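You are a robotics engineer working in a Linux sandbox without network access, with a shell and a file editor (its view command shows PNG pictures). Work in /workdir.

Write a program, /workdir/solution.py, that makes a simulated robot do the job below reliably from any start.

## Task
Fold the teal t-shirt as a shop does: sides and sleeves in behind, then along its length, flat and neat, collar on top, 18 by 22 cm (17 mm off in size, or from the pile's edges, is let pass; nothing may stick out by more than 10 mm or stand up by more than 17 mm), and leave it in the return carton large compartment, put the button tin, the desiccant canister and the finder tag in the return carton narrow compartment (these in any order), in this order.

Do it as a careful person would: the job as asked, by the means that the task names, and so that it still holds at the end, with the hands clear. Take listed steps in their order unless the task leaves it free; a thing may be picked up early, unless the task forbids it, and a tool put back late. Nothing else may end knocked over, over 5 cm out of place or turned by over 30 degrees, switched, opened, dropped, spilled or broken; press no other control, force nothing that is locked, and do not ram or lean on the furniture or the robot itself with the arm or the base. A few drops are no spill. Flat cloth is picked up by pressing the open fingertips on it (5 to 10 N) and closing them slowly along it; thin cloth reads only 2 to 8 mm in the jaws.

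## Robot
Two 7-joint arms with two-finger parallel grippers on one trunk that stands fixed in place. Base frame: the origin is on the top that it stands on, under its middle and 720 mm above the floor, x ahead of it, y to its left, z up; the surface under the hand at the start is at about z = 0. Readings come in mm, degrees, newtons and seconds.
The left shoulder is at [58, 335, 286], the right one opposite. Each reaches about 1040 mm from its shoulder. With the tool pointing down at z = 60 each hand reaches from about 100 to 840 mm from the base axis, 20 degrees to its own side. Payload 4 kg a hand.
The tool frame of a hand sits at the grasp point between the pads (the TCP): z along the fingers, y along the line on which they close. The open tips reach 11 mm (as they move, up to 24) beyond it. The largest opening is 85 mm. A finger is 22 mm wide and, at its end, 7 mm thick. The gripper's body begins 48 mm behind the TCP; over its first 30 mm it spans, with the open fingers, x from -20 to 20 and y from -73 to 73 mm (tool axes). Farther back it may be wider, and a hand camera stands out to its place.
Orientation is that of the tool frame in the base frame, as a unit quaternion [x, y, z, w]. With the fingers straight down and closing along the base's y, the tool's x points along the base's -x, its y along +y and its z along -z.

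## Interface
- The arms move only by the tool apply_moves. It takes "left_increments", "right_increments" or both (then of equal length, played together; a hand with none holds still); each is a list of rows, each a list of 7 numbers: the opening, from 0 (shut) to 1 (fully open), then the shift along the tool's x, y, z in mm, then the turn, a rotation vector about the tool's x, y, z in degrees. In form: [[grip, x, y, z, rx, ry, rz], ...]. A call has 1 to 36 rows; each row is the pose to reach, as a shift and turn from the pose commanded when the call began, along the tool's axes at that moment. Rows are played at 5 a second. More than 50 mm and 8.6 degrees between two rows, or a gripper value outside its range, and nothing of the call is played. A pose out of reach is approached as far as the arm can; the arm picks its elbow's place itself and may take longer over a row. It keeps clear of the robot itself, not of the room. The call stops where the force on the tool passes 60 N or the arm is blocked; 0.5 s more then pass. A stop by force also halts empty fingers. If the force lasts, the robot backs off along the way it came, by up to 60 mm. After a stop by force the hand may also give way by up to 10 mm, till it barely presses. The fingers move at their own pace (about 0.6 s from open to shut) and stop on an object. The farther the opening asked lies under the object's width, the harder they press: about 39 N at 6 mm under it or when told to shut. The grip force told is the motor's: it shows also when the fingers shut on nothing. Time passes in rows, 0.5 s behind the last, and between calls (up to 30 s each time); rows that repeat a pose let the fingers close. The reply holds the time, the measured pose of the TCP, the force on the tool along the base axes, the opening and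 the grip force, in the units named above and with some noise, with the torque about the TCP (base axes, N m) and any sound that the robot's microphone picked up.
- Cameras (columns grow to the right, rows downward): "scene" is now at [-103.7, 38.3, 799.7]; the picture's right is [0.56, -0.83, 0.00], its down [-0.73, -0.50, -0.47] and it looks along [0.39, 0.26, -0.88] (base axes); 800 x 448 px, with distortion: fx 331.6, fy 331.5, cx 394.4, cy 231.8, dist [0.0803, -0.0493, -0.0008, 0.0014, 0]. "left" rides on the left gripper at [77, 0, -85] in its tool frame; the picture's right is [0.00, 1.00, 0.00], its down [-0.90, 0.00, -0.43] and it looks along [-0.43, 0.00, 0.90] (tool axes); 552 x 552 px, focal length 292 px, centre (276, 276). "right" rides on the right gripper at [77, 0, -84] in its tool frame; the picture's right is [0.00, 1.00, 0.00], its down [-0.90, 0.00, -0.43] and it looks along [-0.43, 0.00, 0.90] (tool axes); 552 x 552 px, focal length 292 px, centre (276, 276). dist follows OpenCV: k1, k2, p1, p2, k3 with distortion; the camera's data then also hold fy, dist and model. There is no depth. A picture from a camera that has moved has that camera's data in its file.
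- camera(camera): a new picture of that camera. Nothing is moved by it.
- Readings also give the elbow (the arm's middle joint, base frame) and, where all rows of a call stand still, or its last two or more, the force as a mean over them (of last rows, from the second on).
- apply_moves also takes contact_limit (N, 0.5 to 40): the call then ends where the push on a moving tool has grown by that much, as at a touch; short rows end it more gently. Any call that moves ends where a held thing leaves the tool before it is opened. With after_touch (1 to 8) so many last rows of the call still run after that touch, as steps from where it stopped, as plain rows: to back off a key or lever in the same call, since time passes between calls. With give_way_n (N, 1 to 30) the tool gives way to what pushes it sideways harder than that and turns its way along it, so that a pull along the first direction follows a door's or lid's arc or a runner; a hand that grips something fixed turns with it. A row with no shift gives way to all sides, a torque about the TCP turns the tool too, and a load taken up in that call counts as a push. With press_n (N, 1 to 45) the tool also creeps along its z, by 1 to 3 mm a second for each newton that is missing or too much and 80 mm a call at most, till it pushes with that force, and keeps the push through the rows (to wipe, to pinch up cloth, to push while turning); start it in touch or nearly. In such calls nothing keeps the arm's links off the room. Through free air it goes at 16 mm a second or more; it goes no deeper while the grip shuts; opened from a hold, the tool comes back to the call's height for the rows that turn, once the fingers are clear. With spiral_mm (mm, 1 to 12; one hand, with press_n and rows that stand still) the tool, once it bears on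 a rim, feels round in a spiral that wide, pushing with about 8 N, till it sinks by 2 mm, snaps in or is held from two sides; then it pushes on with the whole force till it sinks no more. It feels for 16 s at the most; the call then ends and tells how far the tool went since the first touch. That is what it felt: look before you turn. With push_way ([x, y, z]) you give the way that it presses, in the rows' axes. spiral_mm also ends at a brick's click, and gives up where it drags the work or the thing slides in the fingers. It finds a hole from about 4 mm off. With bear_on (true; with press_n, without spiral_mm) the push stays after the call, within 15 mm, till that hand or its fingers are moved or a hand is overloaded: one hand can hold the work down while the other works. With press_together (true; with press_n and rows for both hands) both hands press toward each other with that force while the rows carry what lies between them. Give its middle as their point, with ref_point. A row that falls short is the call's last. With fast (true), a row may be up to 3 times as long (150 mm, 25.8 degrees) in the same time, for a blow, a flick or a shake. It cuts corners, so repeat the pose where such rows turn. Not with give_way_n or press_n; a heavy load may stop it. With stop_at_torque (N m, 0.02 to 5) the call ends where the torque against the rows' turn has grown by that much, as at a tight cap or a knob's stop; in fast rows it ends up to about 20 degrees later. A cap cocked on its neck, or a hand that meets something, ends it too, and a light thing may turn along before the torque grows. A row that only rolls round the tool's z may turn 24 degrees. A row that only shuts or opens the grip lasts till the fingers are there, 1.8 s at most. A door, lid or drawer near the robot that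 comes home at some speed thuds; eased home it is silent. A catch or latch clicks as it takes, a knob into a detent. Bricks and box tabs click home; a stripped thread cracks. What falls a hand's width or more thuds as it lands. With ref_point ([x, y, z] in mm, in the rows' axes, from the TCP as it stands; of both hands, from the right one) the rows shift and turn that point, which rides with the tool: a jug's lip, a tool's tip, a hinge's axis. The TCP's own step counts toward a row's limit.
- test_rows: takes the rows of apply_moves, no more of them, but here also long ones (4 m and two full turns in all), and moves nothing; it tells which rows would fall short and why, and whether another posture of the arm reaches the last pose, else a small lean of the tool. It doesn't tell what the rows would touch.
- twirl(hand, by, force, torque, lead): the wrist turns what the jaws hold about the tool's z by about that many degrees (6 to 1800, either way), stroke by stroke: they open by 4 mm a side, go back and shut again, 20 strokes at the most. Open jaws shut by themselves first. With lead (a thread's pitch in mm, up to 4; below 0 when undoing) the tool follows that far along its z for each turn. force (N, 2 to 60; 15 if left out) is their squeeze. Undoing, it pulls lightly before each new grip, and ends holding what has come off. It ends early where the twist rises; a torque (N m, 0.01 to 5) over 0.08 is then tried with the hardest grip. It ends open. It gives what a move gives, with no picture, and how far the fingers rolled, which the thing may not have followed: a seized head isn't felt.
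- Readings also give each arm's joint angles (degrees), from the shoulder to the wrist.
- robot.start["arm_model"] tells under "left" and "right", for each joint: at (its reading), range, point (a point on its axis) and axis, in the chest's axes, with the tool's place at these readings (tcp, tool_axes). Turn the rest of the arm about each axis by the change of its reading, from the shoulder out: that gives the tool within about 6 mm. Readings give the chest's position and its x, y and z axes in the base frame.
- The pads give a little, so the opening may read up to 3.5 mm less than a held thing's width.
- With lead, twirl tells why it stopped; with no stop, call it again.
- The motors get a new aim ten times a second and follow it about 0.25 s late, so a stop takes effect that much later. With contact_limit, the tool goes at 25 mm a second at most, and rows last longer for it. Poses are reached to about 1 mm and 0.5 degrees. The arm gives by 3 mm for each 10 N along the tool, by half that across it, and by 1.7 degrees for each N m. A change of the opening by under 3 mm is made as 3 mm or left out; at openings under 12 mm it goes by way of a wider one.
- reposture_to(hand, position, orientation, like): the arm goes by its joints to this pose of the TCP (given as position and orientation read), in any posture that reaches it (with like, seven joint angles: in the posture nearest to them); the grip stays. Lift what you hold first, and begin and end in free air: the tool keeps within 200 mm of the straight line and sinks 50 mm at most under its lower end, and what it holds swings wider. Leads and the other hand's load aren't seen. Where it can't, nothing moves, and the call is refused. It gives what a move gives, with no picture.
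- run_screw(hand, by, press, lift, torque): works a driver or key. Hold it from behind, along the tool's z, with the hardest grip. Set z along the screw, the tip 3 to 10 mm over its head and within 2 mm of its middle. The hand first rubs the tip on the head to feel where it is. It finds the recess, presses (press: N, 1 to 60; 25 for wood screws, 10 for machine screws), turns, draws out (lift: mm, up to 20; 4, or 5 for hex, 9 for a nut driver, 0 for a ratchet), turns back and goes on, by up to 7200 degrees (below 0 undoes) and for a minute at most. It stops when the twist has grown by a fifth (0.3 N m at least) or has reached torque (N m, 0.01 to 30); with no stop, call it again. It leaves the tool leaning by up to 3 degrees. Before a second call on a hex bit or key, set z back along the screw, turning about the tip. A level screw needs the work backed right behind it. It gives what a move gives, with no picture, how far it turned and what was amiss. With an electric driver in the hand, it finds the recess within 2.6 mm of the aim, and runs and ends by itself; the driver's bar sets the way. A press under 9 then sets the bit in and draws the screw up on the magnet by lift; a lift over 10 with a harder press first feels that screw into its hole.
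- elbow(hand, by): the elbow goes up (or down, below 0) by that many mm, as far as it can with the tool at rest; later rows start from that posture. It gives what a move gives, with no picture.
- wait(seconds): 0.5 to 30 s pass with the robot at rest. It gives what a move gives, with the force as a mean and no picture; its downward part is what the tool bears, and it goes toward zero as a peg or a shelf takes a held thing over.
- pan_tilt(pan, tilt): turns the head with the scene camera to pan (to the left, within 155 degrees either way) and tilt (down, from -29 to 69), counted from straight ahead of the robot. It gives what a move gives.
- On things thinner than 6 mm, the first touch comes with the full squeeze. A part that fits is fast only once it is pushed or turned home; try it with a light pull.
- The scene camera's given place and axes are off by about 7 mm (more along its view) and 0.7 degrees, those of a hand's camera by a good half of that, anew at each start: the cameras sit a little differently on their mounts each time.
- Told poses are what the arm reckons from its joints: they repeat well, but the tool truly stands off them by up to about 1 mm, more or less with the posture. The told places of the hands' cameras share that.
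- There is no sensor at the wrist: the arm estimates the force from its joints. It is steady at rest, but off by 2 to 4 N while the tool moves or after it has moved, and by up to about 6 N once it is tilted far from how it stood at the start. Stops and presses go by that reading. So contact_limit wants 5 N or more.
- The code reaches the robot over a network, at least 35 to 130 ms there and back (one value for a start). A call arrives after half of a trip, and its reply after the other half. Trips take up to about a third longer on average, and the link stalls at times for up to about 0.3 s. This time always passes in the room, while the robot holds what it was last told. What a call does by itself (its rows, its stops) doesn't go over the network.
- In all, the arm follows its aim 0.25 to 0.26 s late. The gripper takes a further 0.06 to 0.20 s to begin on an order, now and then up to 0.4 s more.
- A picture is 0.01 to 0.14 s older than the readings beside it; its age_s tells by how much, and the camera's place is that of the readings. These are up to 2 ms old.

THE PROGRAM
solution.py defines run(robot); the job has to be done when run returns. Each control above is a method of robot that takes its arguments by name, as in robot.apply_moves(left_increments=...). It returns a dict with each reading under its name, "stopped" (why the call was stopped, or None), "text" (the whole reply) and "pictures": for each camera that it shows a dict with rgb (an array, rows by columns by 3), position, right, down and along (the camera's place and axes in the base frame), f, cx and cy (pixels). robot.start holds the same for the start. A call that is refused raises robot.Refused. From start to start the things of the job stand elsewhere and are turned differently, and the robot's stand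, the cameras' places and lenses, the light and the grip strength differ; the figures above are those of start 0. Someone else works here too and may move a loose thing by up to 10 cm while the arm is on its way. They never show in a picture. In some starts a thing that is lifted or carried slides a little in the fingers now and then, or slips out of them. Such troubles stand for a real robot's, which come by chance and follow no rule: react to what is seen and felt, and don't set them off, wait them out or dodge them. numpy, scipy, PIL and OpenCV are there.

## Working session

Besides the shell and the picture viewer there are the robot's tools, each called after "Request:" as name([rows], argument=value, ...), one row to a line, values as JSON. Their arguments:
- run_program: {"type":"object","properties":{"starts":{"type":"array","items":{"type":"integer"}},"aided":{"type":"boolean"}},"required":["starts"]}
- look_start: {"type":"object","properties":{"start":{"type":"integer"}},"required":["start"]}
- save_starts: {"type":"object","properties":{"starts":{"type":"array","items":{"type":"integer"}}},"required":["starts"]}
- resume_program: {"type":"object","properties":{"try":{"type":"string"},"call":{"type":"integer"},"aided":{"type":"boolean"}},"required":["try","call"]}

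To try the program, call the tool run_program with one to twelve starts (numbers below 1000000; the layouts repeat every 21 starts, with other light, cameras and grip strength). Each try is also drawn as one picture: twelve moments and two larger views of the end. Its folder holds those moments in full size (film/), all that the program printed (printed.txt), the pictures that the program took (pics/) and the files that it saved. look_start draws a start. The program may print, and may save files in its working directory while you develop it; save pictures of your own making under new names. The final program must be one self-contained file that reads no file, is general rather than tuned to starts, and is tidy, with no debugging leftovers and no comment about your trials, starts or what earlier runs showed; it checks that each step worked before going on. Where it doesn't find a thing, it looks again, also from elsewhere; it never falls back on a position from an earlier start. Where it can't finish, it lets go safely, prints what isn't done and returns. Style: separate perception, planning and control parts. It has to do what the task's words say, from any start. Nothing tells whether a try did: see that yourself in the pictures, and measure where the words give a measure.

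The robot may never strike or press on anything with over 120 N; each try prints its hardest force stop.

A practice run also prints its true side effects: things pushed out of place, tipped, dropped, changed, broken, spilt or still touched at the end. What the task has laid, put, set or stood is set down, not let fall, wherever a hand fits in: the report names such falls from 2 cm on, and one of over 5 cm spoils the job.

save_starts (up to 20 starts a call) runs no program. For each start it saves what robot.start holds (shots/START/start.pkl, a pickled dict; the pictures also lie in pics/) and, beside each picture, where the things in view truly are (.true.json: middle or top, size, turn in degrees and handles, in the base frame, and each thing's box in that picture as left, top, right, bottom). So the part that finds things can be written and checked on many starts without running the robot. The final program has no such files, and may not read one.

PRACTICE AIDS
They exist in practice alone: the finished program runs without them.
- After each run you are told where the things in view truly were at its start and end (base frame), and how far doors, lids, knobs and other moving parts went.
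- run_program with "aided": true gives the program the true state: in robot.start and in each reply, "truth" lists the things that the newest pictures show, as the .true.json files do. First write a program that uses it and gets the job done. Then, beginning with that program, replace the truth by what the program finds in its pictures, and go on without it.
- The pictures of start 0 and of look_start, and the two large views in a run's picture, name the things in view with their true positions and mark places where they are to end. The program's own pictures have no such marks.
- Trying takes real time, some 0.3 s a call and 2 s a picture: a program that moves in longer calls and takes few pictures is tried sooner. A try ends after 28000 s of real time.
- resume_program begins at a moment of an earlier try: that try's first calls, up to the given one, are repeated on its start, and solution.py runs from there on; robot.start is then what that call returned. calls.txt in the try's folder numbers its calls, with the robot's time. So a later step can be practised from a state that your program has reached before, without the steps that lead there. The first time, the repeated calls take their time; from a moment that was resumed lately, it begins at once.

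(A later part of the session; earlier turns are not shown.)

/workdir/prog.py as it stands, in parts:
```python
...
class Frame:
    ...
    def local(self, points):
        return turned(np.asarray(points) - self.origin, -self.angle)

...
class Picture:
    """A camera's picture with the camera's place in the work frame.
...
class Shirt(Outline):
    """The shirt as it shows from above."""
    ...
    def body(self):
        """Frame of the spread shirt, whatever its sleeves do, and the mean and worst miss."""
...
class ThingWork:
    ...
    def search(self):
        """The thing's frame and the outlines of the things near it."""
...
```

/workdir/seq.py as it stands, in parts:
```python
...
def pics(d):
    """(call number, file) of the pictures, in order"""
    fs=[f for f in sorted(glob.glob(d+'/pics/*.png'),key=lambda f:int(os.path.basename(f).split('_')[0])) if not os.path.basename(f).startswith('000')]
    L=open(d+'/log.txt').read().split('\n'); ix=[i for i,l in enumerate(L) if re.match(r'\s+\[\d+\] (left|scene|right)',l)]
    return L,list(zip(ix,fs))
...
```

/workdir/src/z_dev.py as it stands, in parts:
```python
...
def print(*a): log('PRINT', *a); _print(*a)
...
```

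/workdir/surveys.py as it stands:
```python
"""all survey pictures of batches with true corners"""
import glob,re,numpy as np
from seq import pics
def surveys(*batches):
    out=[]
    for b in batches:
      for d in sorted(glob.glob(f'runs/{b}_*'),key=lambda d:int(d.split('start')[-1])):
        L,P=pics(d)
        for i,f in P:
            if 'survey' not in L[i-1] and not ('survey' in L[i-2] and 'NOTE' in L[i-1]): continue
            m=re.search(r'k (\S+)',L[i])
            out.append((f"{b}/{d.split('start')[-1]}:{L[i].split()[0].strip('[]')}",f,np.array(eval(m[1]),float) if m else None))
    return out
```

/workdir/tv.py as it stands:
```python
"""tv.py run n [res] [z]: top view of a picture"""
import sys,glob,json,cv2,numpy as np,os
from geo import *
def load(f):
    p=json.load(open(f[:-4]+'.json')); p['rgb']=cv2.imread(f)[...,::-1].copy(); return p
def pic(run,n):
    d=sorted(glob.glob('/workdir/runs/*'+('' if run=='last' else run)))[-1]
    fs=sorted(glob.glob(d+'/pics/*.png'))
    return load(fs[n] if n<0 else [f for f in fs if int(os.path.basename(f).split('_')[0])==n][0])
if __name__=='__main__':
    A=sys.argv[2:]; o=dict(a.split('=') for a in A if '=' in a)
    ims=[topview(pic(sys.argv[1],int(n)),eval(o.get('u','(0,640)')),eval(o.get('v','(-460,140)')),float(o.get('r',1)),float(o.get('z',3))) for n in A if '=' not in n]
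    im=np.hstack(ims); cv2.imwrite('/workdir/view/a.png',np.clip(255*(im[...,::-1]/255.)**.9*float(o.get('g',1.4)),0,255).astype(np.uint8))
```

View /workdir/start0/pics/000_scene.png

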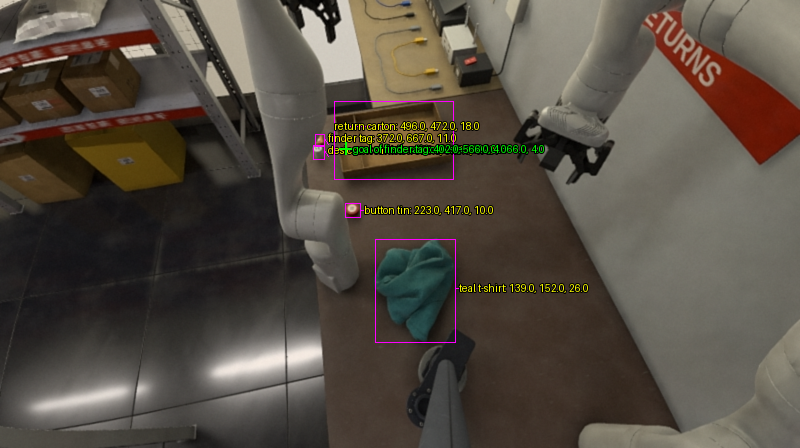

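```bash
cd /workdir; python seq.py 027 a=1 n=9 r=3.0; python -c "
import cv2;print(cv2.imread('view/a.png').shape)"
```

```text
(2328, 1656, 3)
```

View /workdir/view/a.png

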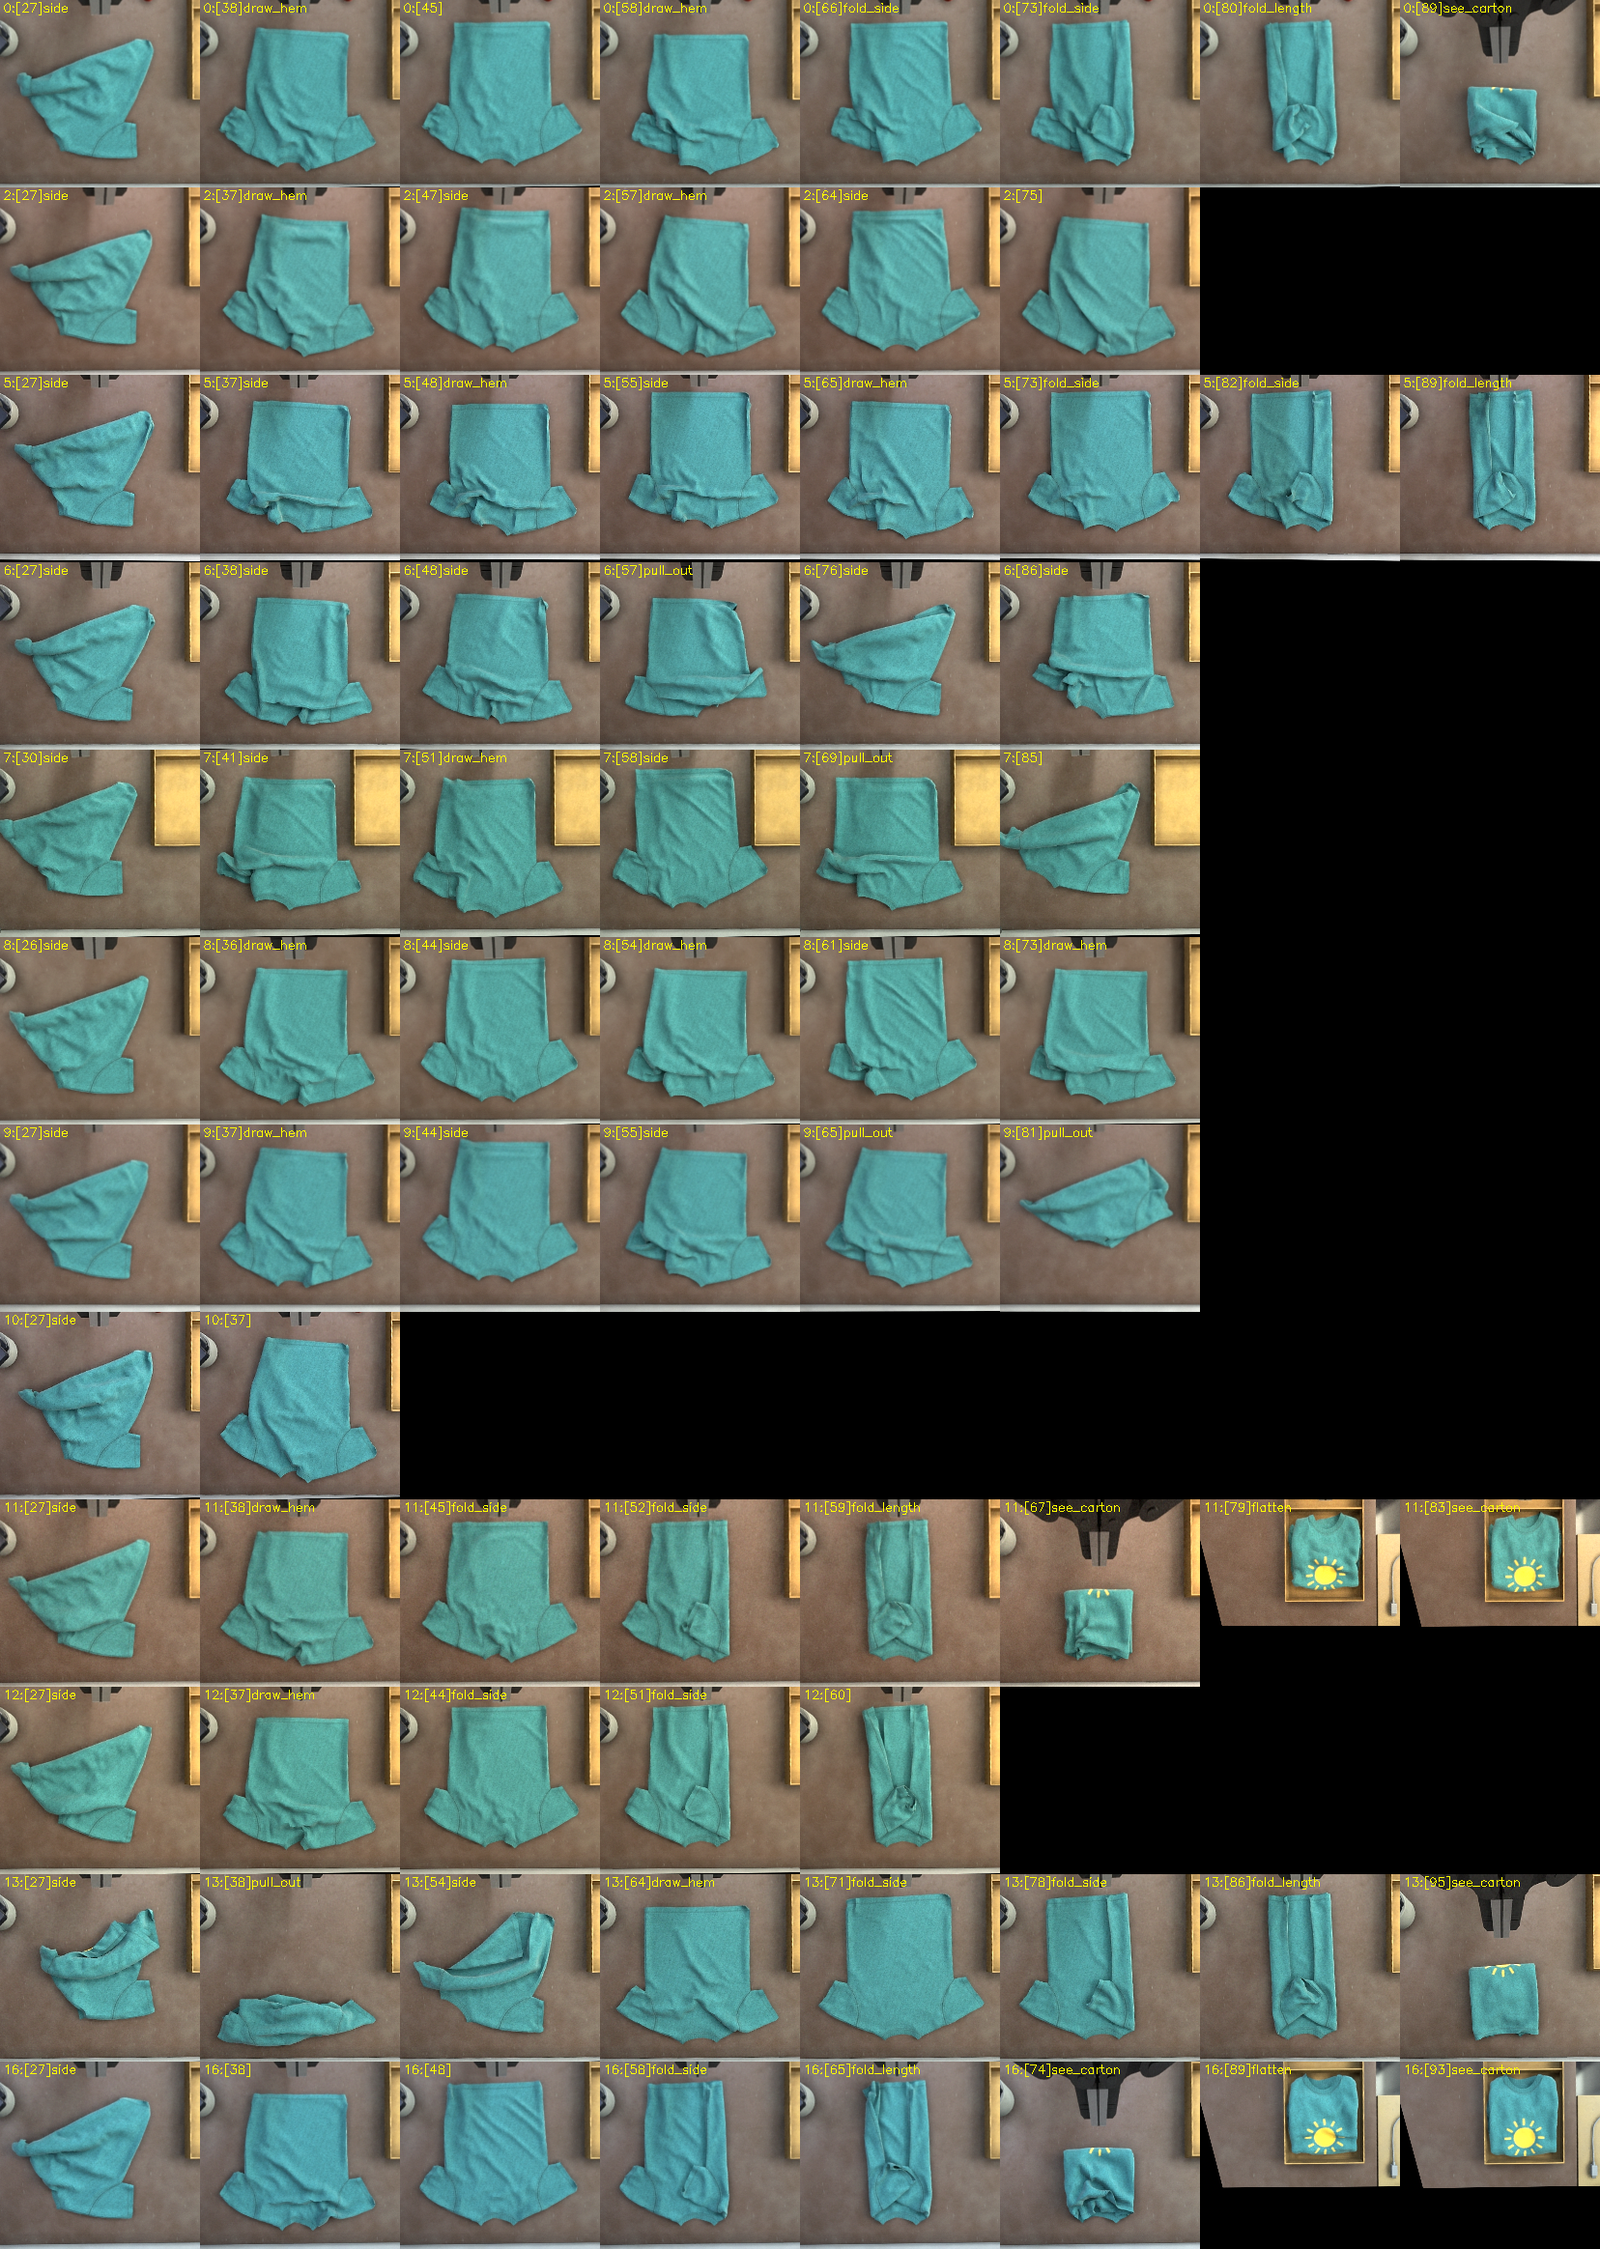

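```bash
cd /workdir; for b in $(ls runs | cut -d_ -f1 | sort -u); do d=$(ls -d runs/${b}_* | head -1); echo "$b n=$(ls -d runs/${b}_* | wc -l) $(basename $d) $(grep -o 'def \(lay_by\w*\|draw_\w*\|plan_\w*lay\w*\|pull_\w*\|relay\w*\|smooth\w*\|tug\w*\|dev\w*\)' $d/solution.py | cut -c5- | tr '\n' ' ')"; done; grep -n "def lay_by_\(hem\|shoul\|end\)" -A26 runs/026_start0/solution.py | head -70; grep -n "def plan_.*lay" -A16 runs/026_start0/solution.py | head -60
```

```text
003 n=1 003_start1 
004 n=1 004_start1 
005 n=3 005_start1 
006 n=1 006_start1 
007 n=1 007_start1 
008 n=1 008_start1 
009 n=1 009_start1 
010 n=12 010_start0 
011 n=1 011_start1 
012 n=1 012_start1 
013 n=1 013_start1 
014 n=1 014_start1 
015 n=1 015_start1 
016 n=1 016_start1 
017 n=1 017_start1 
018 n=1 018_start1 
019 n=1 019_start1 
020 n=1 020_start1 
021 n=1 021_start1 
022 n=1 022_start1 
023 n=1 023_start1 
024 n=1 024_start1 
025 n=12 025_start0 
026 n=12 026_start0 plan_side_lay plan_hem_lay pull_out lay_by_side lay_by_hem dev 
027 n=12 027_start0 plan_side_lay pull_out lay_by_side draw_hem dev 
854:    def lay_by_hem(self, shirt, corners):
855-        """Hangs the shirt by both hem corners and draws it out smooth."""
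856-        pinches = {}
857-        for hand, side in SIDE.items():
858-            frame = corners[hand]
859-            x = shirt.edge(frame, 0, side, -24) - side * 14
860-            spot = frame.world((x, shirt.edge(frame, 1, 1, x) - 20))
861-            pinches[hand] = plan_pinch(self.reach, hand, spot, frame.angle, 0.45, frame.angle - 90)
862-        self.arms.pinch(**pinches)
863-        for ways in plan_hem_lay(self.mat):
864-            self.arms.draw(45, **ways)
865-        self.last_holds = []
866-        self.arms.release(LEFT, RIGHT, grip=0.5)
867-
868-    def fold_side(self, shirt, frame, side):
869-        """Turns one side with its sleeve onto the back."""
870-        line = side * PILE_SIZE[0] / 2
871-        pinches, arcs = {}, {}
872-        for hand, y, turn in ((LEFT, -16, -90), (RIGHT, -318, 90)):
873-            x = shirt.edge(frame, 0, side, y, 9) - side * 20
874-            pinches[hand] = plan_pinch(self.reach, hand, frame.world((x, y)), turn + frame.angle, 0.45,
875-                                       frame.angle + 90 + 90 * side)
876-            arcs[hand] = plan_fold(frame, (x, y), (2 * line - x, y), turn, 0.75, 8, (0, 0), (25 * side, 0))
877-        self.arms.pinch(**pinches)
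878-        self.arms.draw(30, **arcs)
879-        self.arms.release(LEFT, RIGHT, grip=0.35)
880-        shirt = self.survey(level=6)
464:def plan_side_lay(mat, holds, turns, way):
465-    """Lays a shirt that hangs by one side across the mat, moving along u (way: 1 or -1).
466-
467-    `holds` gives for each hand how far it holds from the shirt's middle line and from the hem.
468-    """
469-    def at(hand, along, spare, lean=0):
470-        out, y = holds[hand]
471-        u, v = mat.world((way * along, y - 5))
472-        return pose((max(u, 125) if hand == LEFT else u, v), out - along + spare, turns[hand],
473-                    lean=(-way * lean, 0))
474-
475-    return {hand: [at(hand, -270, 30), at(hand, -270, -10), at(hand, -190, 45), at(hand, -110, 30),
476-                   at(hand, -20, 15), at(hand, 110, 3), at(hand, holds[hand][0] - 15, -3, 10)]
477-            for hand in SIDE}
478-
479-
480:def plan_hem_lay(mat):
481-    """Hangs the shirt by its hem before the wall, then draws it out flat over the mat."""
482-    def way(points):
483-        return {hand: [pose(mat.world((side * 145, y)), z, 0, lean=(0, -lean)) for y, z, lean in points]
484-                for hand, side in SIDE.items()}
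485-
486-    return (way([(-175, 225, 10)] + 3 * [(-450, 450, 35)]),
487-            way([(-425, 409, 33), (-44, 25, 5), (-17, 5, 0)]))
488-
489-
490-def plan_fold(frame, start, end, turn, rise, landing, lean, final_lean):
491-    """An arc that turns the cloth over, from one point of the frame to another."""
492-    start, end, lean, final_lean = (np.asarray(x, float) for x in (start, end, lean, final_lean))
493-    radius = length(end - start) / 2
494-    return [pose(frame.world(start + (end - start) * (1 - np.cos(np.pi * part)) / 2),
495-                 rise * radius * np.sin(np.pi * part) + landing * part + 2, turn + frame.angle,
496-                 lean=turned(lean + (final_lean - lean) * part, frame.angle))
```

```bash
cd /workdir; python seq.py 026 a=1 n=8 r=3.4; python -c "
import cv2;print(cv2.imread('view/a.png').shape)"
```

```text
(2052, 915, 3)
```

View /workdir/view/a.png

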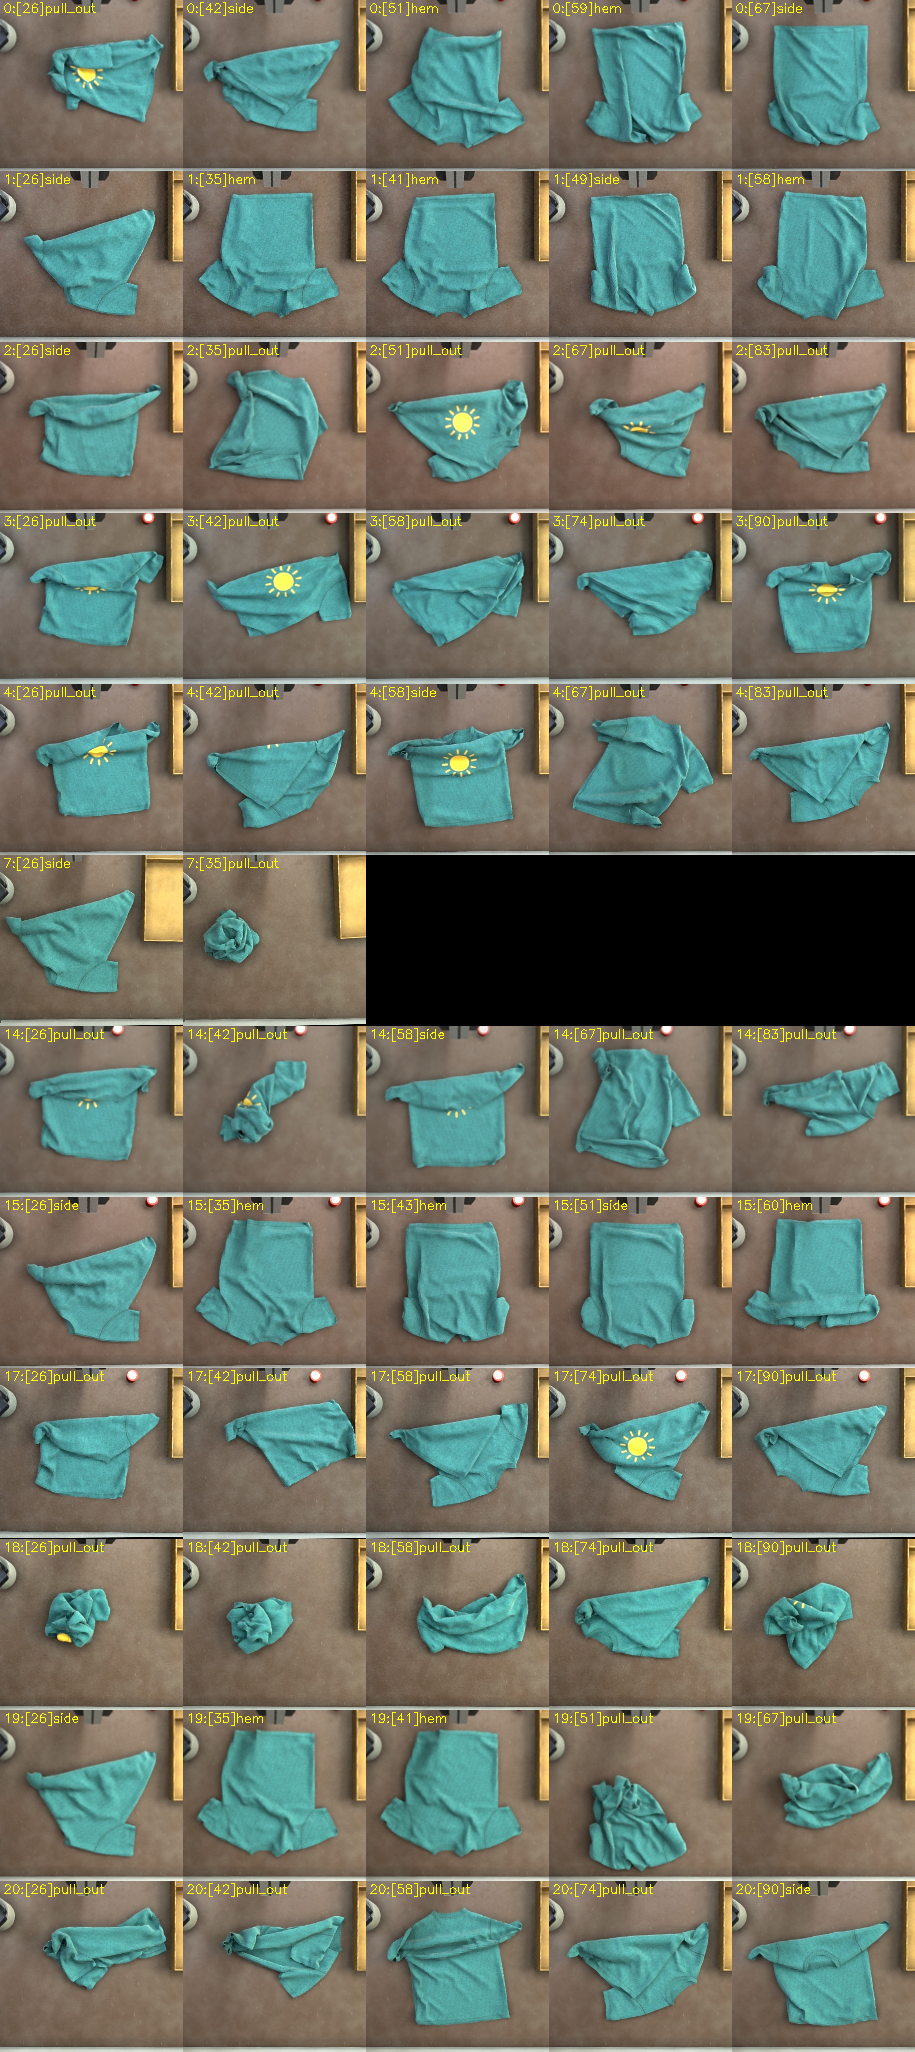

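```bash
cd /workdir; python cu.py 027/13:71,78,86,95 027/16:48,58,65,74 027/11:45,52,59,67 r=1.15 u="(30,580)" v="(-420,70)" k=4; python - <<'E'
import json
L=json.load(open('layouts.json')); print(type(L), list(L)[:3] if isinstance(L,dict) else L[0])
E
```

```text
<class 'list'> [139.0, 152.0, 254.0, 140.0]
```

View /workdir/view/a.png

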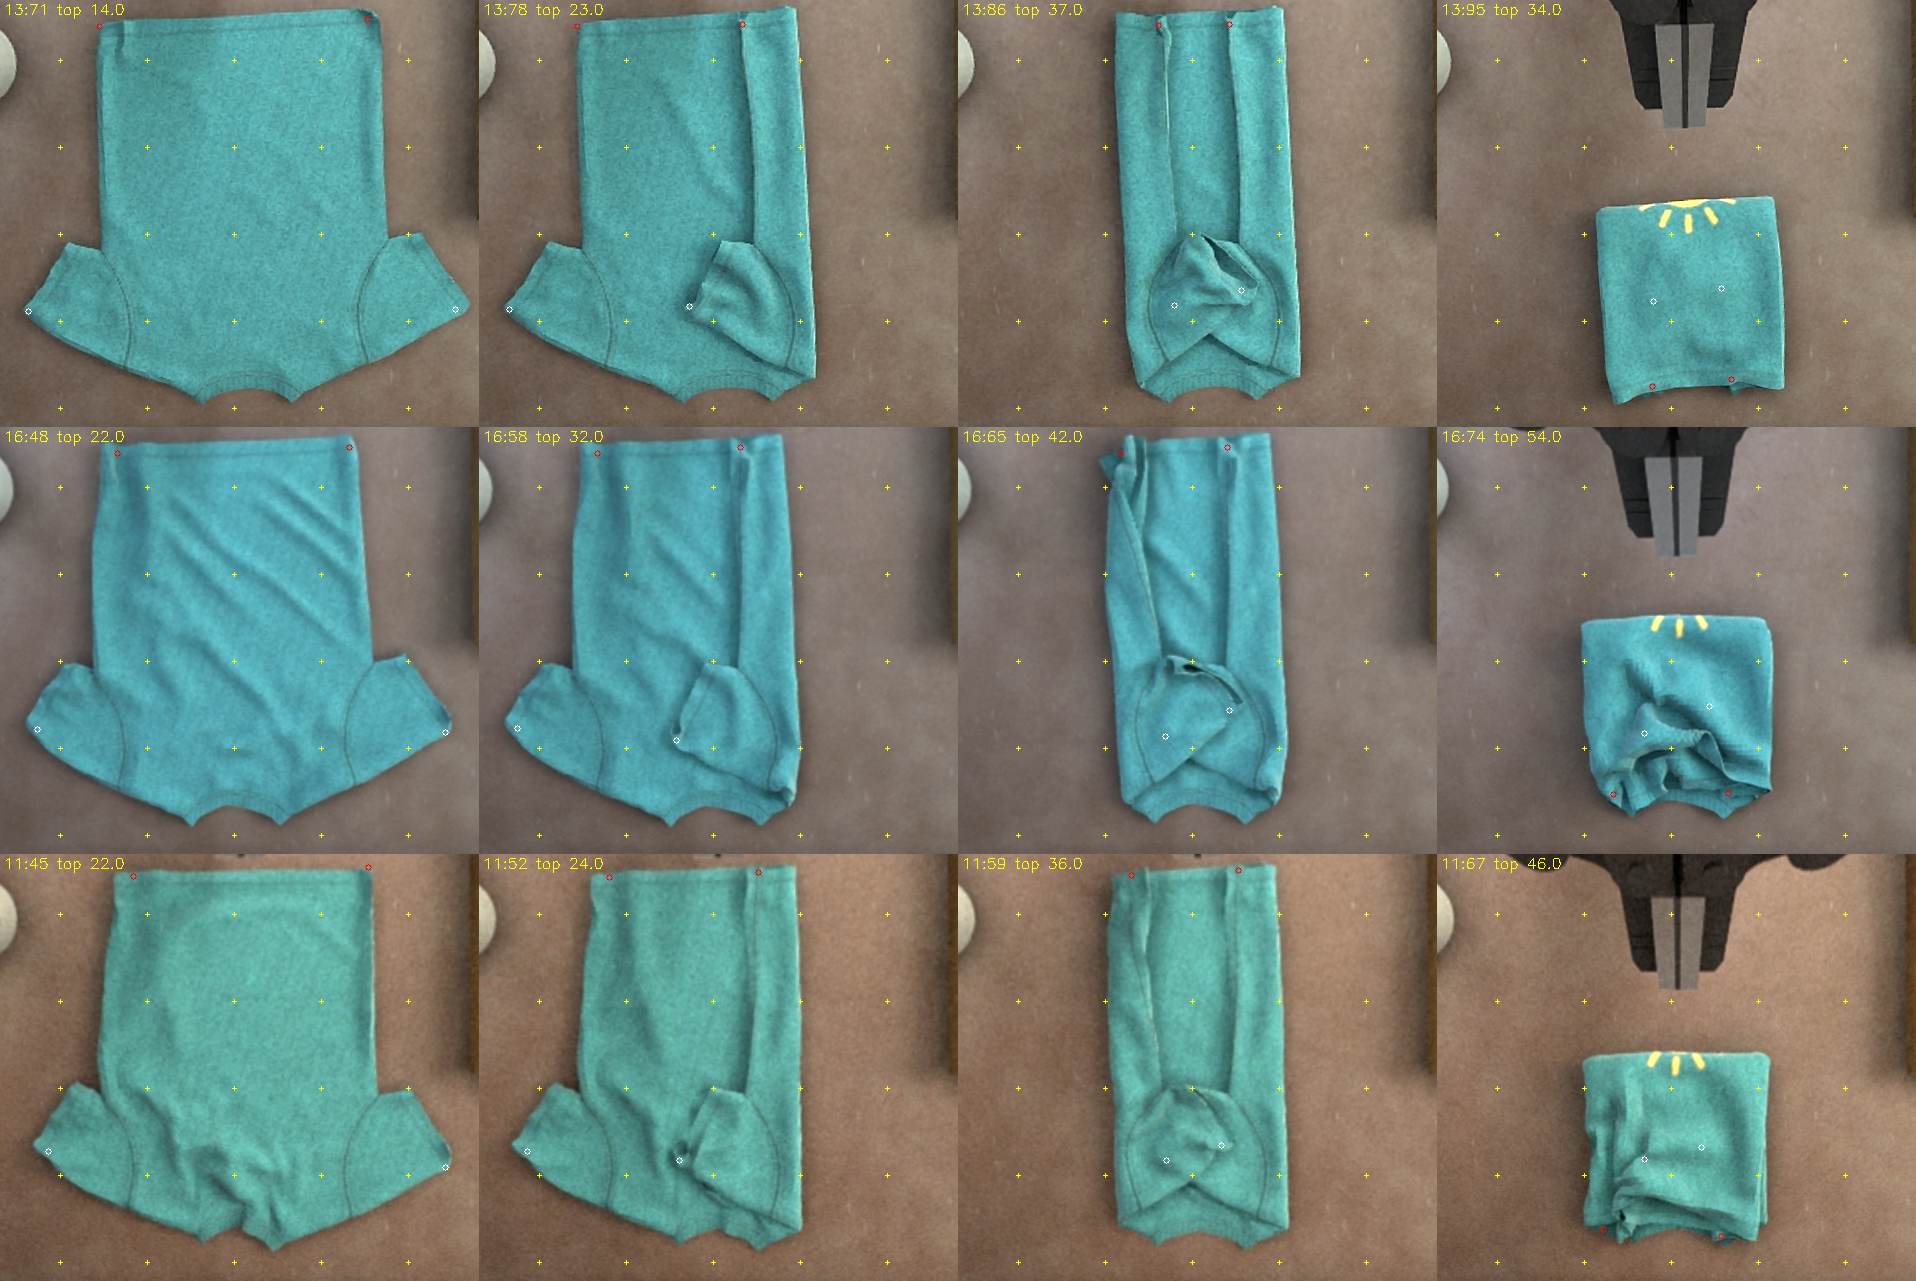

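```bash
cd /workdir; cat t4.py | head -40; cat tv.py | head -30; cat geo.py | head -30; grep -h "^SITE" runs/02[67]*/log.txt | awk '{print $3,$5,$6,$7}' | tr '\n' ';'
```

```text
import sys,time
from prog import *
from tv import load
from surveys import surveys
W=Rotation.from_euler('z',-45,degrees=True)
def sleeve(s,side):
    edges = polyline([CUFF, CUFF_FOOT, (CUFF_FOOT[0]-22, CUFF_FOOT[1])],6)
    edges = np.vstack([edges, polyline([CUFF, SHOULDER])[1:]])
    inner = polyline([(150,-140),(140,-240),(200,-310),(100,-370)],40)
    frame,miss=s.fit(edges*(side,1),inner*(side,1),range(-72,73,4))
    worst=abs(s.depth(frame.world(edges*(side,1)))).max()
    rim=frame.local(s.rim)*(side,1)
    near=rim[(rim[:,0]>90)&(rim[:,1]>-200)]
    hem=near[np.argmax(near@(0.5,1))] if len(near) else np.zeros(2)
    return frame,miss,worst,hem
for n,f,k in surveys('026'):
    s=Shirt(Picture(load(f),W),3,(455,-100),(1100,760)); o=[]
    for side in (1,-1):
        fr,m,w,hem=sleeve(s,side)
        dc=length(k[2:,:2]-fr.world(np.multiply(CUFF,(side,1)))).min(); dh=length(k[:2,:2]-fr.world(hem*(side,1))).min()
        if m<4.5 or dc<55: o.append(f"s{side:+d} a{fr.angle:4.0f} m{m:4.1f} w{w:3.0f} hem{hem.round().astype(int).tolist()} | dc{dc:4.0f} dh{dh:4.0f}")
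    if o: print(n[4:].ljust(6),'   '.join(o))
"""tv.py run n [res] [z]: top view of a picture"""
import sys,glob,json,cv2,numpy as np,os
from geo import *
def load(f):
    p=json.load(open(f[:-4]+'.json')); p['rgb']=cv2.imread(f)[...,::-1].copy(); return p
def pic(run,n):
    d=sorted(glob.glob('/workdir/runs/*'+('' if run=='last' else run)))[-1]
    fs=sorted(glob.glob(d+'/pics/*.png'))
    return load(fs[n] if n<0 else [f for f in fs if int(os.path.basename(f).split('_')[0])==n][0])
if __name__=='__main__':
    A=sys.argv[2:]; o=dict(a.split('=') for a in A if '=' in a)
    ims=[topview(pic(sys.argv[1],int(n)),eval(o.get('u','(0,640)')),eval(o.get('v','(-460,140)')),float(o.get('r',1)),float(o.get('z',3))) for n in A if '=' not in n]
    im=np.hstack(ims); cv2.imwrite('/workdir/view/a.png',np.clip(255*(im[...,::-1]/255.)**.9*float(o.get('g',1.4)),0,255).astype(np.uint8))
import numpy as np, cv2
def project(p, P):
    P=np.asarray(P,float); d=P-np.asarray(p['position'])
    x=d@np.asarray(p['right']); y=d@np.asarray(p['down']); z=d@np.asarray(p['along'])
    z=np.where(z<1,np.nan,z)
    x=x/z;y=y/z
    if p.get('dist') is not None:
        k1,k2,p1,p2,k3=p['dist']; r2=x*x+y*y
        r2=np.where(r2>2.5,np.nan,r2)
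        k=1+k1*r2+k2*r2**2+k3*r2**3
        x,y=x*k+2*p1*x*y+p2*(r2+2*x*x), y*k+p1*(r2+2*y*y)+2*p2*x*y
    return np.stack([p['f']*x+p['cx'],p.get('fy',p['f'])*y+p['cy']],-1)
S=np.sqrt(.5)
def topview(p,ur=(-700,900),vr=(-600,500),res=2,z=0,grid=True):
    # u along the table (right), v across (up)
    u=np.arange(ur[0],ur[1],res); v=np.arange(vr[1],vr[0],-res)
    U,V=np.meshgrid(u,v)
    P=np.stack([(U-V)*S,(U+V)*S,np.full_like(U,z,dtype=float)],-1)
    q=np.nan_to_num(project(p,P),nan=-10).astype(np.float32)
    im=cv2.remap(p['rgb'],q[...,0],q[...,1],cv2.INTER_LINEAR)
    if grid:
        for a in range(int(np.ceil(ur[0]/100))*100,ur[1],100):
            c=int((a-ur[0])/res); im[::4,c]=(255,255,0); cv2.putText(im,str(a),(c+2,12),0,.35,(255,255,0))
        for a in range(int(np.floor(vr[0]/100))*100+100,vr[1]+1,100):
            r=int((vr[1]-a)/res); im[r,::4]=(255,255,0); cv2.putText(im,str(a),(2,r-2),0,.35,(255,255,0))
    return im
-448.0 [685.3 -24.5] -0.2;-444.0 [682.5 -17.7] 0.0;-446.0 [683.5 -10.8] 0.5;-450.0 [685.1 -11.8] 0.8;-440.0 [683.6 -26. ];-444.0 [685. -16.8] -0.4;-444.0 [684.9 -5.8] 1.1;-448.0 [683.8 -17.6] 0.1;-446.0 [684.9 -13. ];-446.0 [682.5 -22.8] -0.0;-448.0 [681.9 -17.7] 0.4;-446.0 [583. -28.3] -0.5;-448.0 [685.3 -24.1] -0.3;-446.0 [683.1 -28.7] -0.8;-450.0 [684.6 -18.6] 0.4;-444.0 [683.4 -24.5] 0.0;-452.0 [684.6 -29.9] -0.7;-450.0 [685.3 -23.6] 0.1;-448.0 [683.8 -17.1] 0.2;-436.0 [683.9 -18.5] -0.2;-442.0 [683.9 -7.3] 1.3;-446.0 [583.1 -28. ];-448.0 [683. -22.1] 0.1;-442.0 [684. -26.1] -0.7;
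```

```bash
cd /workdir; cat mock.py; sed -n '/\[27\] left/,/\[45\] left/p' runs/027_start11/log.txt | cut -c1-210
```

```text
import numpy as np, truthlib as T, inspect, time, os, sys
from scipy.spatial.transform import Rotation as R
from tv import load
class Refused(Exception): pass
class Mock:
    Refused=Refused
    def __init__(s,i,pics): s.start=T.start(i); s.r=dict(s.start); s.pics=pics; s.t=0; s.w=2.0
    def apply_moves(s,contact_limit=None,**k):
        r=dict(s.r); ns={len(v) for v in k.values()}; assert len(ns)==1 and 1<=max(ns)<=36
        for key,rows in k.items():
            h=key.split('_')[0]; a=np.array(rows); prev=np.zeros(7); assert np.isfinite(a).all()
            for x in a:
                assert np.linalg.norm(x[1:4]-prev[1:4])<=50,(h,x,prev); assert np.degrees((R.from_rotvec(prev[4:],degrees=True).inv()*R.from_rotvec(x[4:],degrees=True)).magnitude())<=8.6; prev=x
            Q=R.from_quat(r[h+'_orientation']); r[h+'_position']=(np.array(r[h+'_position'])+Q.apply(a[-1,1:4])).tolist(); r[h+'_orientation']=(Q*R.from_rotvec(a[-1,4:],degrees=True)).as_quat().tolist()
            r[h+'_width']=max(a[-1,0]*85,s.w)
        s.t+=max(ns)*.2+.7; r['time']=round(s.t,1); r['stopped']=None; r['text']=''; r['truth']=[]; s.r=r; return r
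    def pan_tilt(s,**k): return s.r
    def camera(s,camera):
        if camera=='scene': return s.start
        return {'pictures':{camera:load(s.pics.pop(0))}}
if __name__=='__main__':
    import solution as S
    if os.path.exists('log.txt'): os.remove('log.txt')
    c='runs/026_start1/pics/'; P=lambda r,n:f'runs/{r}_start1/pics/{n:03d}_left.png'
    import glob
    from seq import pics
    A=[f for i,f in pics('runs/026_start1')[1] if 'left' in f]
    m=Mock(1,A[:7]+[P('024',106),P('012',109),P('013',121),P('013',130),A[1]]+sorted(glob.glob('runs/018_start1/pics/*left.png'))[-2:]+A[10:]+[A[-1]]*30)
    orig=S.Reach.settled
    def st(self,hand,w,slack=0,level=False):
        p=orig(self,hand,w,slack,level); e=self.strain(hand,p[:3],p[3],p[None,4:6])[0]
        if e>max(slack,2): S.log('   STRAIN',hand,np.round(p),round(e))
        return p
    S.Reach.settled=st
    S.ThingWork.check_hold=lambda *a:None
    t=time.time(); S.run(m); print(time.time()-t)
     [27] left k [[305,-223,2],[455,-8,2],[395,-364,8],[73,-136,5]] neck [180,-262,2] top 39.0 open 0.59
[28 757 t=72.3] approach<pinch 10 L[464,-34,121] t-108 l[0,0] w37.1 F[1,1,-1] | R[411,-362,122] t61 l[-3,-6] w37.1 F[1,-1,1] 
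[29 767 t=73.9] pinch<pinch 5 L[464,-34,2] t-108 l[0,0] w37.8 F[0,-1,6] | R[411,-362,3] t61 l[-3,-6] w37.1 F[1,1,5] 
[30 791 t=75.3] pinch<pinch 4 L[447,-28,2] t-108 l[0,0] w2.6 F[2,0,4] | R[394,-352,3] t61 l[-3,-6] w1.9 F[3,0,3] 
[31 861 t=80.5] draw<lay_by_side 19 L[427,-7,452] t-90 l[0,0] w2.6 F[0,0,-1] | R[426,-329,535] t90 l[30,0] w1.9 F[-1,0,0] 
     [32] scene k [[466,-4,153],[433,14,451],[432,-342,527],[412,-281,60]] neck [442,-359,275] top 542.0 open 0.16
[33 971 t=88.7] draw<lay_by_side 36 L[436,-6,19] t-90 l[-8,0] w2.6 F[2,-1,1] | R[504,-329,35] t90 l[2,0] w1.9 F[0,0,0] 
[34 989 t=89.7] draw<lay_by_side 1 L[444,-7,13] t-90 l[-10,0] w2.6 F[0,-1,0] | R[527,-330,12] t90 l[3,0] w1.9 F[0,-1,1] 
[35 1010 t=91.7] release<lay_by_side 6 L[444,-7,109] t-90 l[-10,0] w33.9 F[1,0,-1] | R[526,-330,108] t90 l[6,0] w34.6 F[0,1,0] 
[36 1015 t=95.5] look<survey 10 L[307,-108,459] t-90 l[0,-10] w0.0 F[0,0,0] | R[61,-332,200] t30 l[0,0] w34.6 F[0,2,1] 
[37 1024 t=100.2] unwind<look reposture_to L[307,-108,459] t-90 l[0,-10] w0.0 F[-1,0,1] | R[61,-332,200] t30 l[0,0] w34.6 F[0,2,1] 
     [38] left k [[199,10,2],[450,17,2],[528,-337,5],[86,-276,1]] neck [310,-353,2] top 32.0 open 0.88
[39 1032 t=105.3] approach<pinch 17 L[459,-5,122] t-92 l[0,3] w38.1 F[2,0,0] | R[171,1,120] t-91 l[0,0] w37.8 F[1,1,2] 
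[40 1042 t=106.9] pinch<pinch 5 L[460,-5,3] t-92 l[0,3] w38.1 F[1,0,2] | R[172,2,3] t-91 l[0,0] w37.8 F[1,-1,7] 
[41 1064 t=108.3] pinch<pinch 4 L[441,-4,2] t-91 l[0,3] w2.6 F[2,1,0] | R[189,2,2] t-92 l[0,0] w1.9 F[-1,0,7] 
[42 1094 t=110.4] draw<draw_hem 7 L[453,31,8] t-90 l[-3,3] w2.6 F[0,-1,1] | R[159,29,7] t-90 l[0,0] w1.9 F[2,2,1] 
[43 1109 t=112.0] release<draw_hem 5 L[453,30,104] t-90 l[-3,3] w29.4 F[0,0,0] | R[159,29,103] t-90 l[0,0] w29.4 F[0,0,1] 
[44 1116 t=116.3] look<survey 15 L[307,-109,459] t-90 l[0,-10] w0.0 F[0,0,0] | R[60,-333,200] t30 l[0,0] w29.4 F[0,1,1] 
     [45] left k [[184,44,2],[454,54,2],[542,-290,7],[86,-272,7]] neck [309,-353,2] top 22.0 open 0.93
```

```bash
cd /workdir; cat > lib.py <<'E'
import re,glob,numpy as np,cv2
from prog import *
from tv import load
from seq import pics
W=Rotation.from_euler('z',-45,degrees=True)
def picture(b,s,n):
    d=f'runs/{b}_start{s}'; L,P=pics(d)
    i,f=[(i,f) for i,f in P if L[i].split()[0]==f'[{n}]'][0]
    e=re.search(r'err \[\s*(\S+)\s+(\S+?)\s*\]',' '.join(l for l in L if l.startswith('SITE')))
    e=np.array([float(e[1]),float(e[2])]) if e else np.zeros(2)
    m=re.search(r'k (\S+)',L[i]); k=np.array(eval(m[1])) if m else None
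    return Picture(load(f),W,e),k
def shirt(b,s,n,level=3):
    p,k=picture(b,s,n); return Shirt(p,level,(455,-100),(1100,760)),k
E
python - <<'E'
from lib import *
for b,s,n in (('027',13,71),('027',0,45),('027',16,48),('027',12,44)):
    S,k=shirt(b,s,n); fr,m,w=S.body()
    P=cv2.approxPolyDP(fr.local(S.rim).astype(np.float32)[:,None],2.5,True)[:,0]
    print(s,'area',len(S.points),round(m,1),round(w),fr.origin.round(),round(fr.angle,1)); 
    if s==13: print(P.round().astype(int).tolist()); print(fr.local(k[:,:2]).round())
E
```

```text
13 area 155107 5.6 16 [298.  55.] 2.5
[[-258, -330], [-259, -324], [-236, -300], [-206, -253], [-171, -261], [-168, -258], [-164, -51], [-157, -3], [-125, 2], [-26, 0], [114, 4], [152, 0], [162, -9], [165, -39], [161, -190], [163, -258], [168, -262], [201, -258], [229, -305], [252, -336], [253, -343], [248, -351], [163, -394], [125, -406], [57, -436], [47, -444], [20, -430], [-10, -427], [-39, -432], [-56, -442], [-96, -418], [-144, -401], [-215, -365]]
[[-155.   -8.]
 [ 154.  -14.]
 [ 241. -352.]
 [-250. -333.]]
0 area 147701 6.5 19 [303.  55.] 0.8
16 area 146966 5.5 20 [288.  52.] 2.5
12 area 141033 5.8 19 [298.  57.] 1.4
```

```bash
cd /workdir; grep -h -B3 -A1 "left the tool\|blocked" runs/027_start{0,2,10,13}/log.txt | grep -v "^PRINT\|^--\|^  File\|^Setback\|^    r" | cut -c1-230; sed -n '/^3[2-9] /p' runs/027_start10/joints.txt; sed -n '/^3[2-9] /p' runs/027_start11/joints.txt | tail -5; grep -i "slip\|slid" runs/027_start*/printed.txt | head
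```

```text
[94 1595 t=229.5] approach<pinch 4 L[369,-147,121] t-0 l[-8,0] w46.8 F[0,1,1] | R[256,-146,122] t-1 l[12,0] w46.3 F[1,0,0] 
[95 1603 t=231.2] pinch<pinch 5 L[368,-150,7] t-0 l[-8,-1] w48.0 F[1,-2,11] | R[258,-147,8] t-1 l[12,-1] w47.5 F[1,-2,11] 
[96 1624 t=233.1] pinch<pinch 6 L[368,-170,7] t-0 l[-8,0] w3.1 F[-2,2,14] | R[259,-167,8] t-1 l[13,0] w7.9 F[-1,1,11] 
[97 1637 t=234.4] draw<carry 11 L[368,-204,84] t-0 l[-8,0] w2.9 F[-2,1,-1] | R[256,-204,83] t-1 l[12,0] w0.0 F[0,2,-2] stopped in row 4 (right hand): the held thing left the tool; the commanded pose is now the
[98 1655 t=236.2] release<put_down 5 L[368,-204,84] t-0 l[-8,0] w2.9 F[-2,1,-1] | R[256,-204,178] t-1 l[12,0] w34.1 F[0,0,-1] 
[38 955 t=94.7] approach<pinch 17 L[459,-3,120] t-95 l[0,3] w37.4 F[0,0,0] | R[185,21,120] t-95 l[0,0] w36.6 F[0,1,0] 
[39 963 t=96.3] pinch<pinch 5 L[459,-3,2] t-95 l[0,3] w37.7 F[1,0,9] | R[185,22,2] t-94 l[0,0] w37.4 F[0,0,4] 
[40 981 t=97.6] pinch<pinch 4 L[441,-2,2] t-94 l[0,3] w2.2 F[2,-1,8] | R[204,21,2] t-95 l[0,0] w1.9 F[0,0,2] 
[41 1019 t=100.1] draw<draw_hem 8 L[453,31,6] t-90 l[-6,0] w2.2 F[-2,-2,1] | R[159,31,7] t-90 l[0,0] w0.0 F[1,0,0] stopped in row 8 (right hand): the held thing left the tool; the commanded pose is now the
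[42 1039 t=102.0] release<put_down 5 L[453,31,6] t-90 l[-6,0] w2.2 F[-1,-2,1] | R[159,32,102] t-90 l[0,0] w34.0 F[0,1,0] 
[43 994 t=95.4] pinch<pinch 4 L[439,4,2] t-95 l[0,3] w2.4 F[2,0,0] | R[219,27,2] t-95 l[0,0] w2.4 F[1,1,4] 
[44 1029 t=97.8] draw<draw_hem 9 L[446,44,8] t-89 l[-7,3] w2.4 F[-3,-4,0] | R[162,36,8] t-89 l[1,0] w2.4 F[6,6,0] 
[45 1044 t=99.5] release<draw_hem 5 L[450,44,104] t-89 l[-6,3] w29.7 F[1,-1,-2] | R[159,36,102] t-89 l[0,0] w29.1 F[2,0,0] 
[46 1050 t=103.5] look<survey 15 L[315,-88,437] t-88 l[0,-9] w0.0 F[2,0,-1] | R[73,-303,197] t24 l[1,-1] w29.1 F[2,1,0] stopped in row 15 (right hand): the arm was blocked (upper arm on something outside); the 
   NOTE the right upper arm leant on something,up to 37 N
   NOTE hardest press of base,trunk or arm so far: 36 N
[47 1053 t=105.5] release<put_down 6 L[316,-87,531] t-88 l[0,-12] w33.9 F[2,0,-1] | R[73,-304,197] t24 l[1,-1] w29.1 F[2,1,-1] 
33 draw Lq[-30,35,-36,136,34,25,10]e[506,137,634] Rq[43,66,4,39,-4,72,96]e[195,-298,453]
34 draw Lq[-32,37,-36,135,34,25,13]e[520,144,625] Rq[42,72,4,30,-4,75,96]e[209,-298,415]
35 release Lq[-48,24,-54,129,17,44,26]e[443,208,672] Rq[42,64,3,32,-3,78,96]e[186,-299,472]
36 look Lq[-57,-25,-49,82,-28,106,44]e[93,158,664] Rq[51,-1,18,124,0,56,42]e[-194,-282,707]
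38 approach Lq[-126,-23,-110,129,-26,47,83]e[236,27,672] Rq[100,36,27,92,-18,57,-118]e[-45,-76,626]
39 pinch Lq[-150,-38,-138,138,-57,26,111]e[328,-64,617] Rq[97,46,22,98,-24,41,-113]e[2,-39,575]
34 draw Lq[-33,38,-39,132,36,28,10]e[530,143,618] Rq[42,71,7,34,-7,73,97]e[206,-301,423]
35 release Lq[-47,26,-56,127,20,46,22]e[457,206,665] Rq[42,62,6,35,-6,76,97]e[182,-300,480]
36 look Lq[-59,-24,-52,81,-28,106,43]e[105,157,669] Rq[55,-2,23,125,0,56,42]e[-198,-283,707]
37 unwind Lq[28,-8,-7,82,-3,96,9]e[264,248,703] Rq[55,-2,23,125,0,56,42]e[-198,-283,707]
39 approach Lq[13,11,10,130,0,41,44]e[324,122,698] Rq[99,31,24,99,-16,53,-114]e[-55,-102,644]
```

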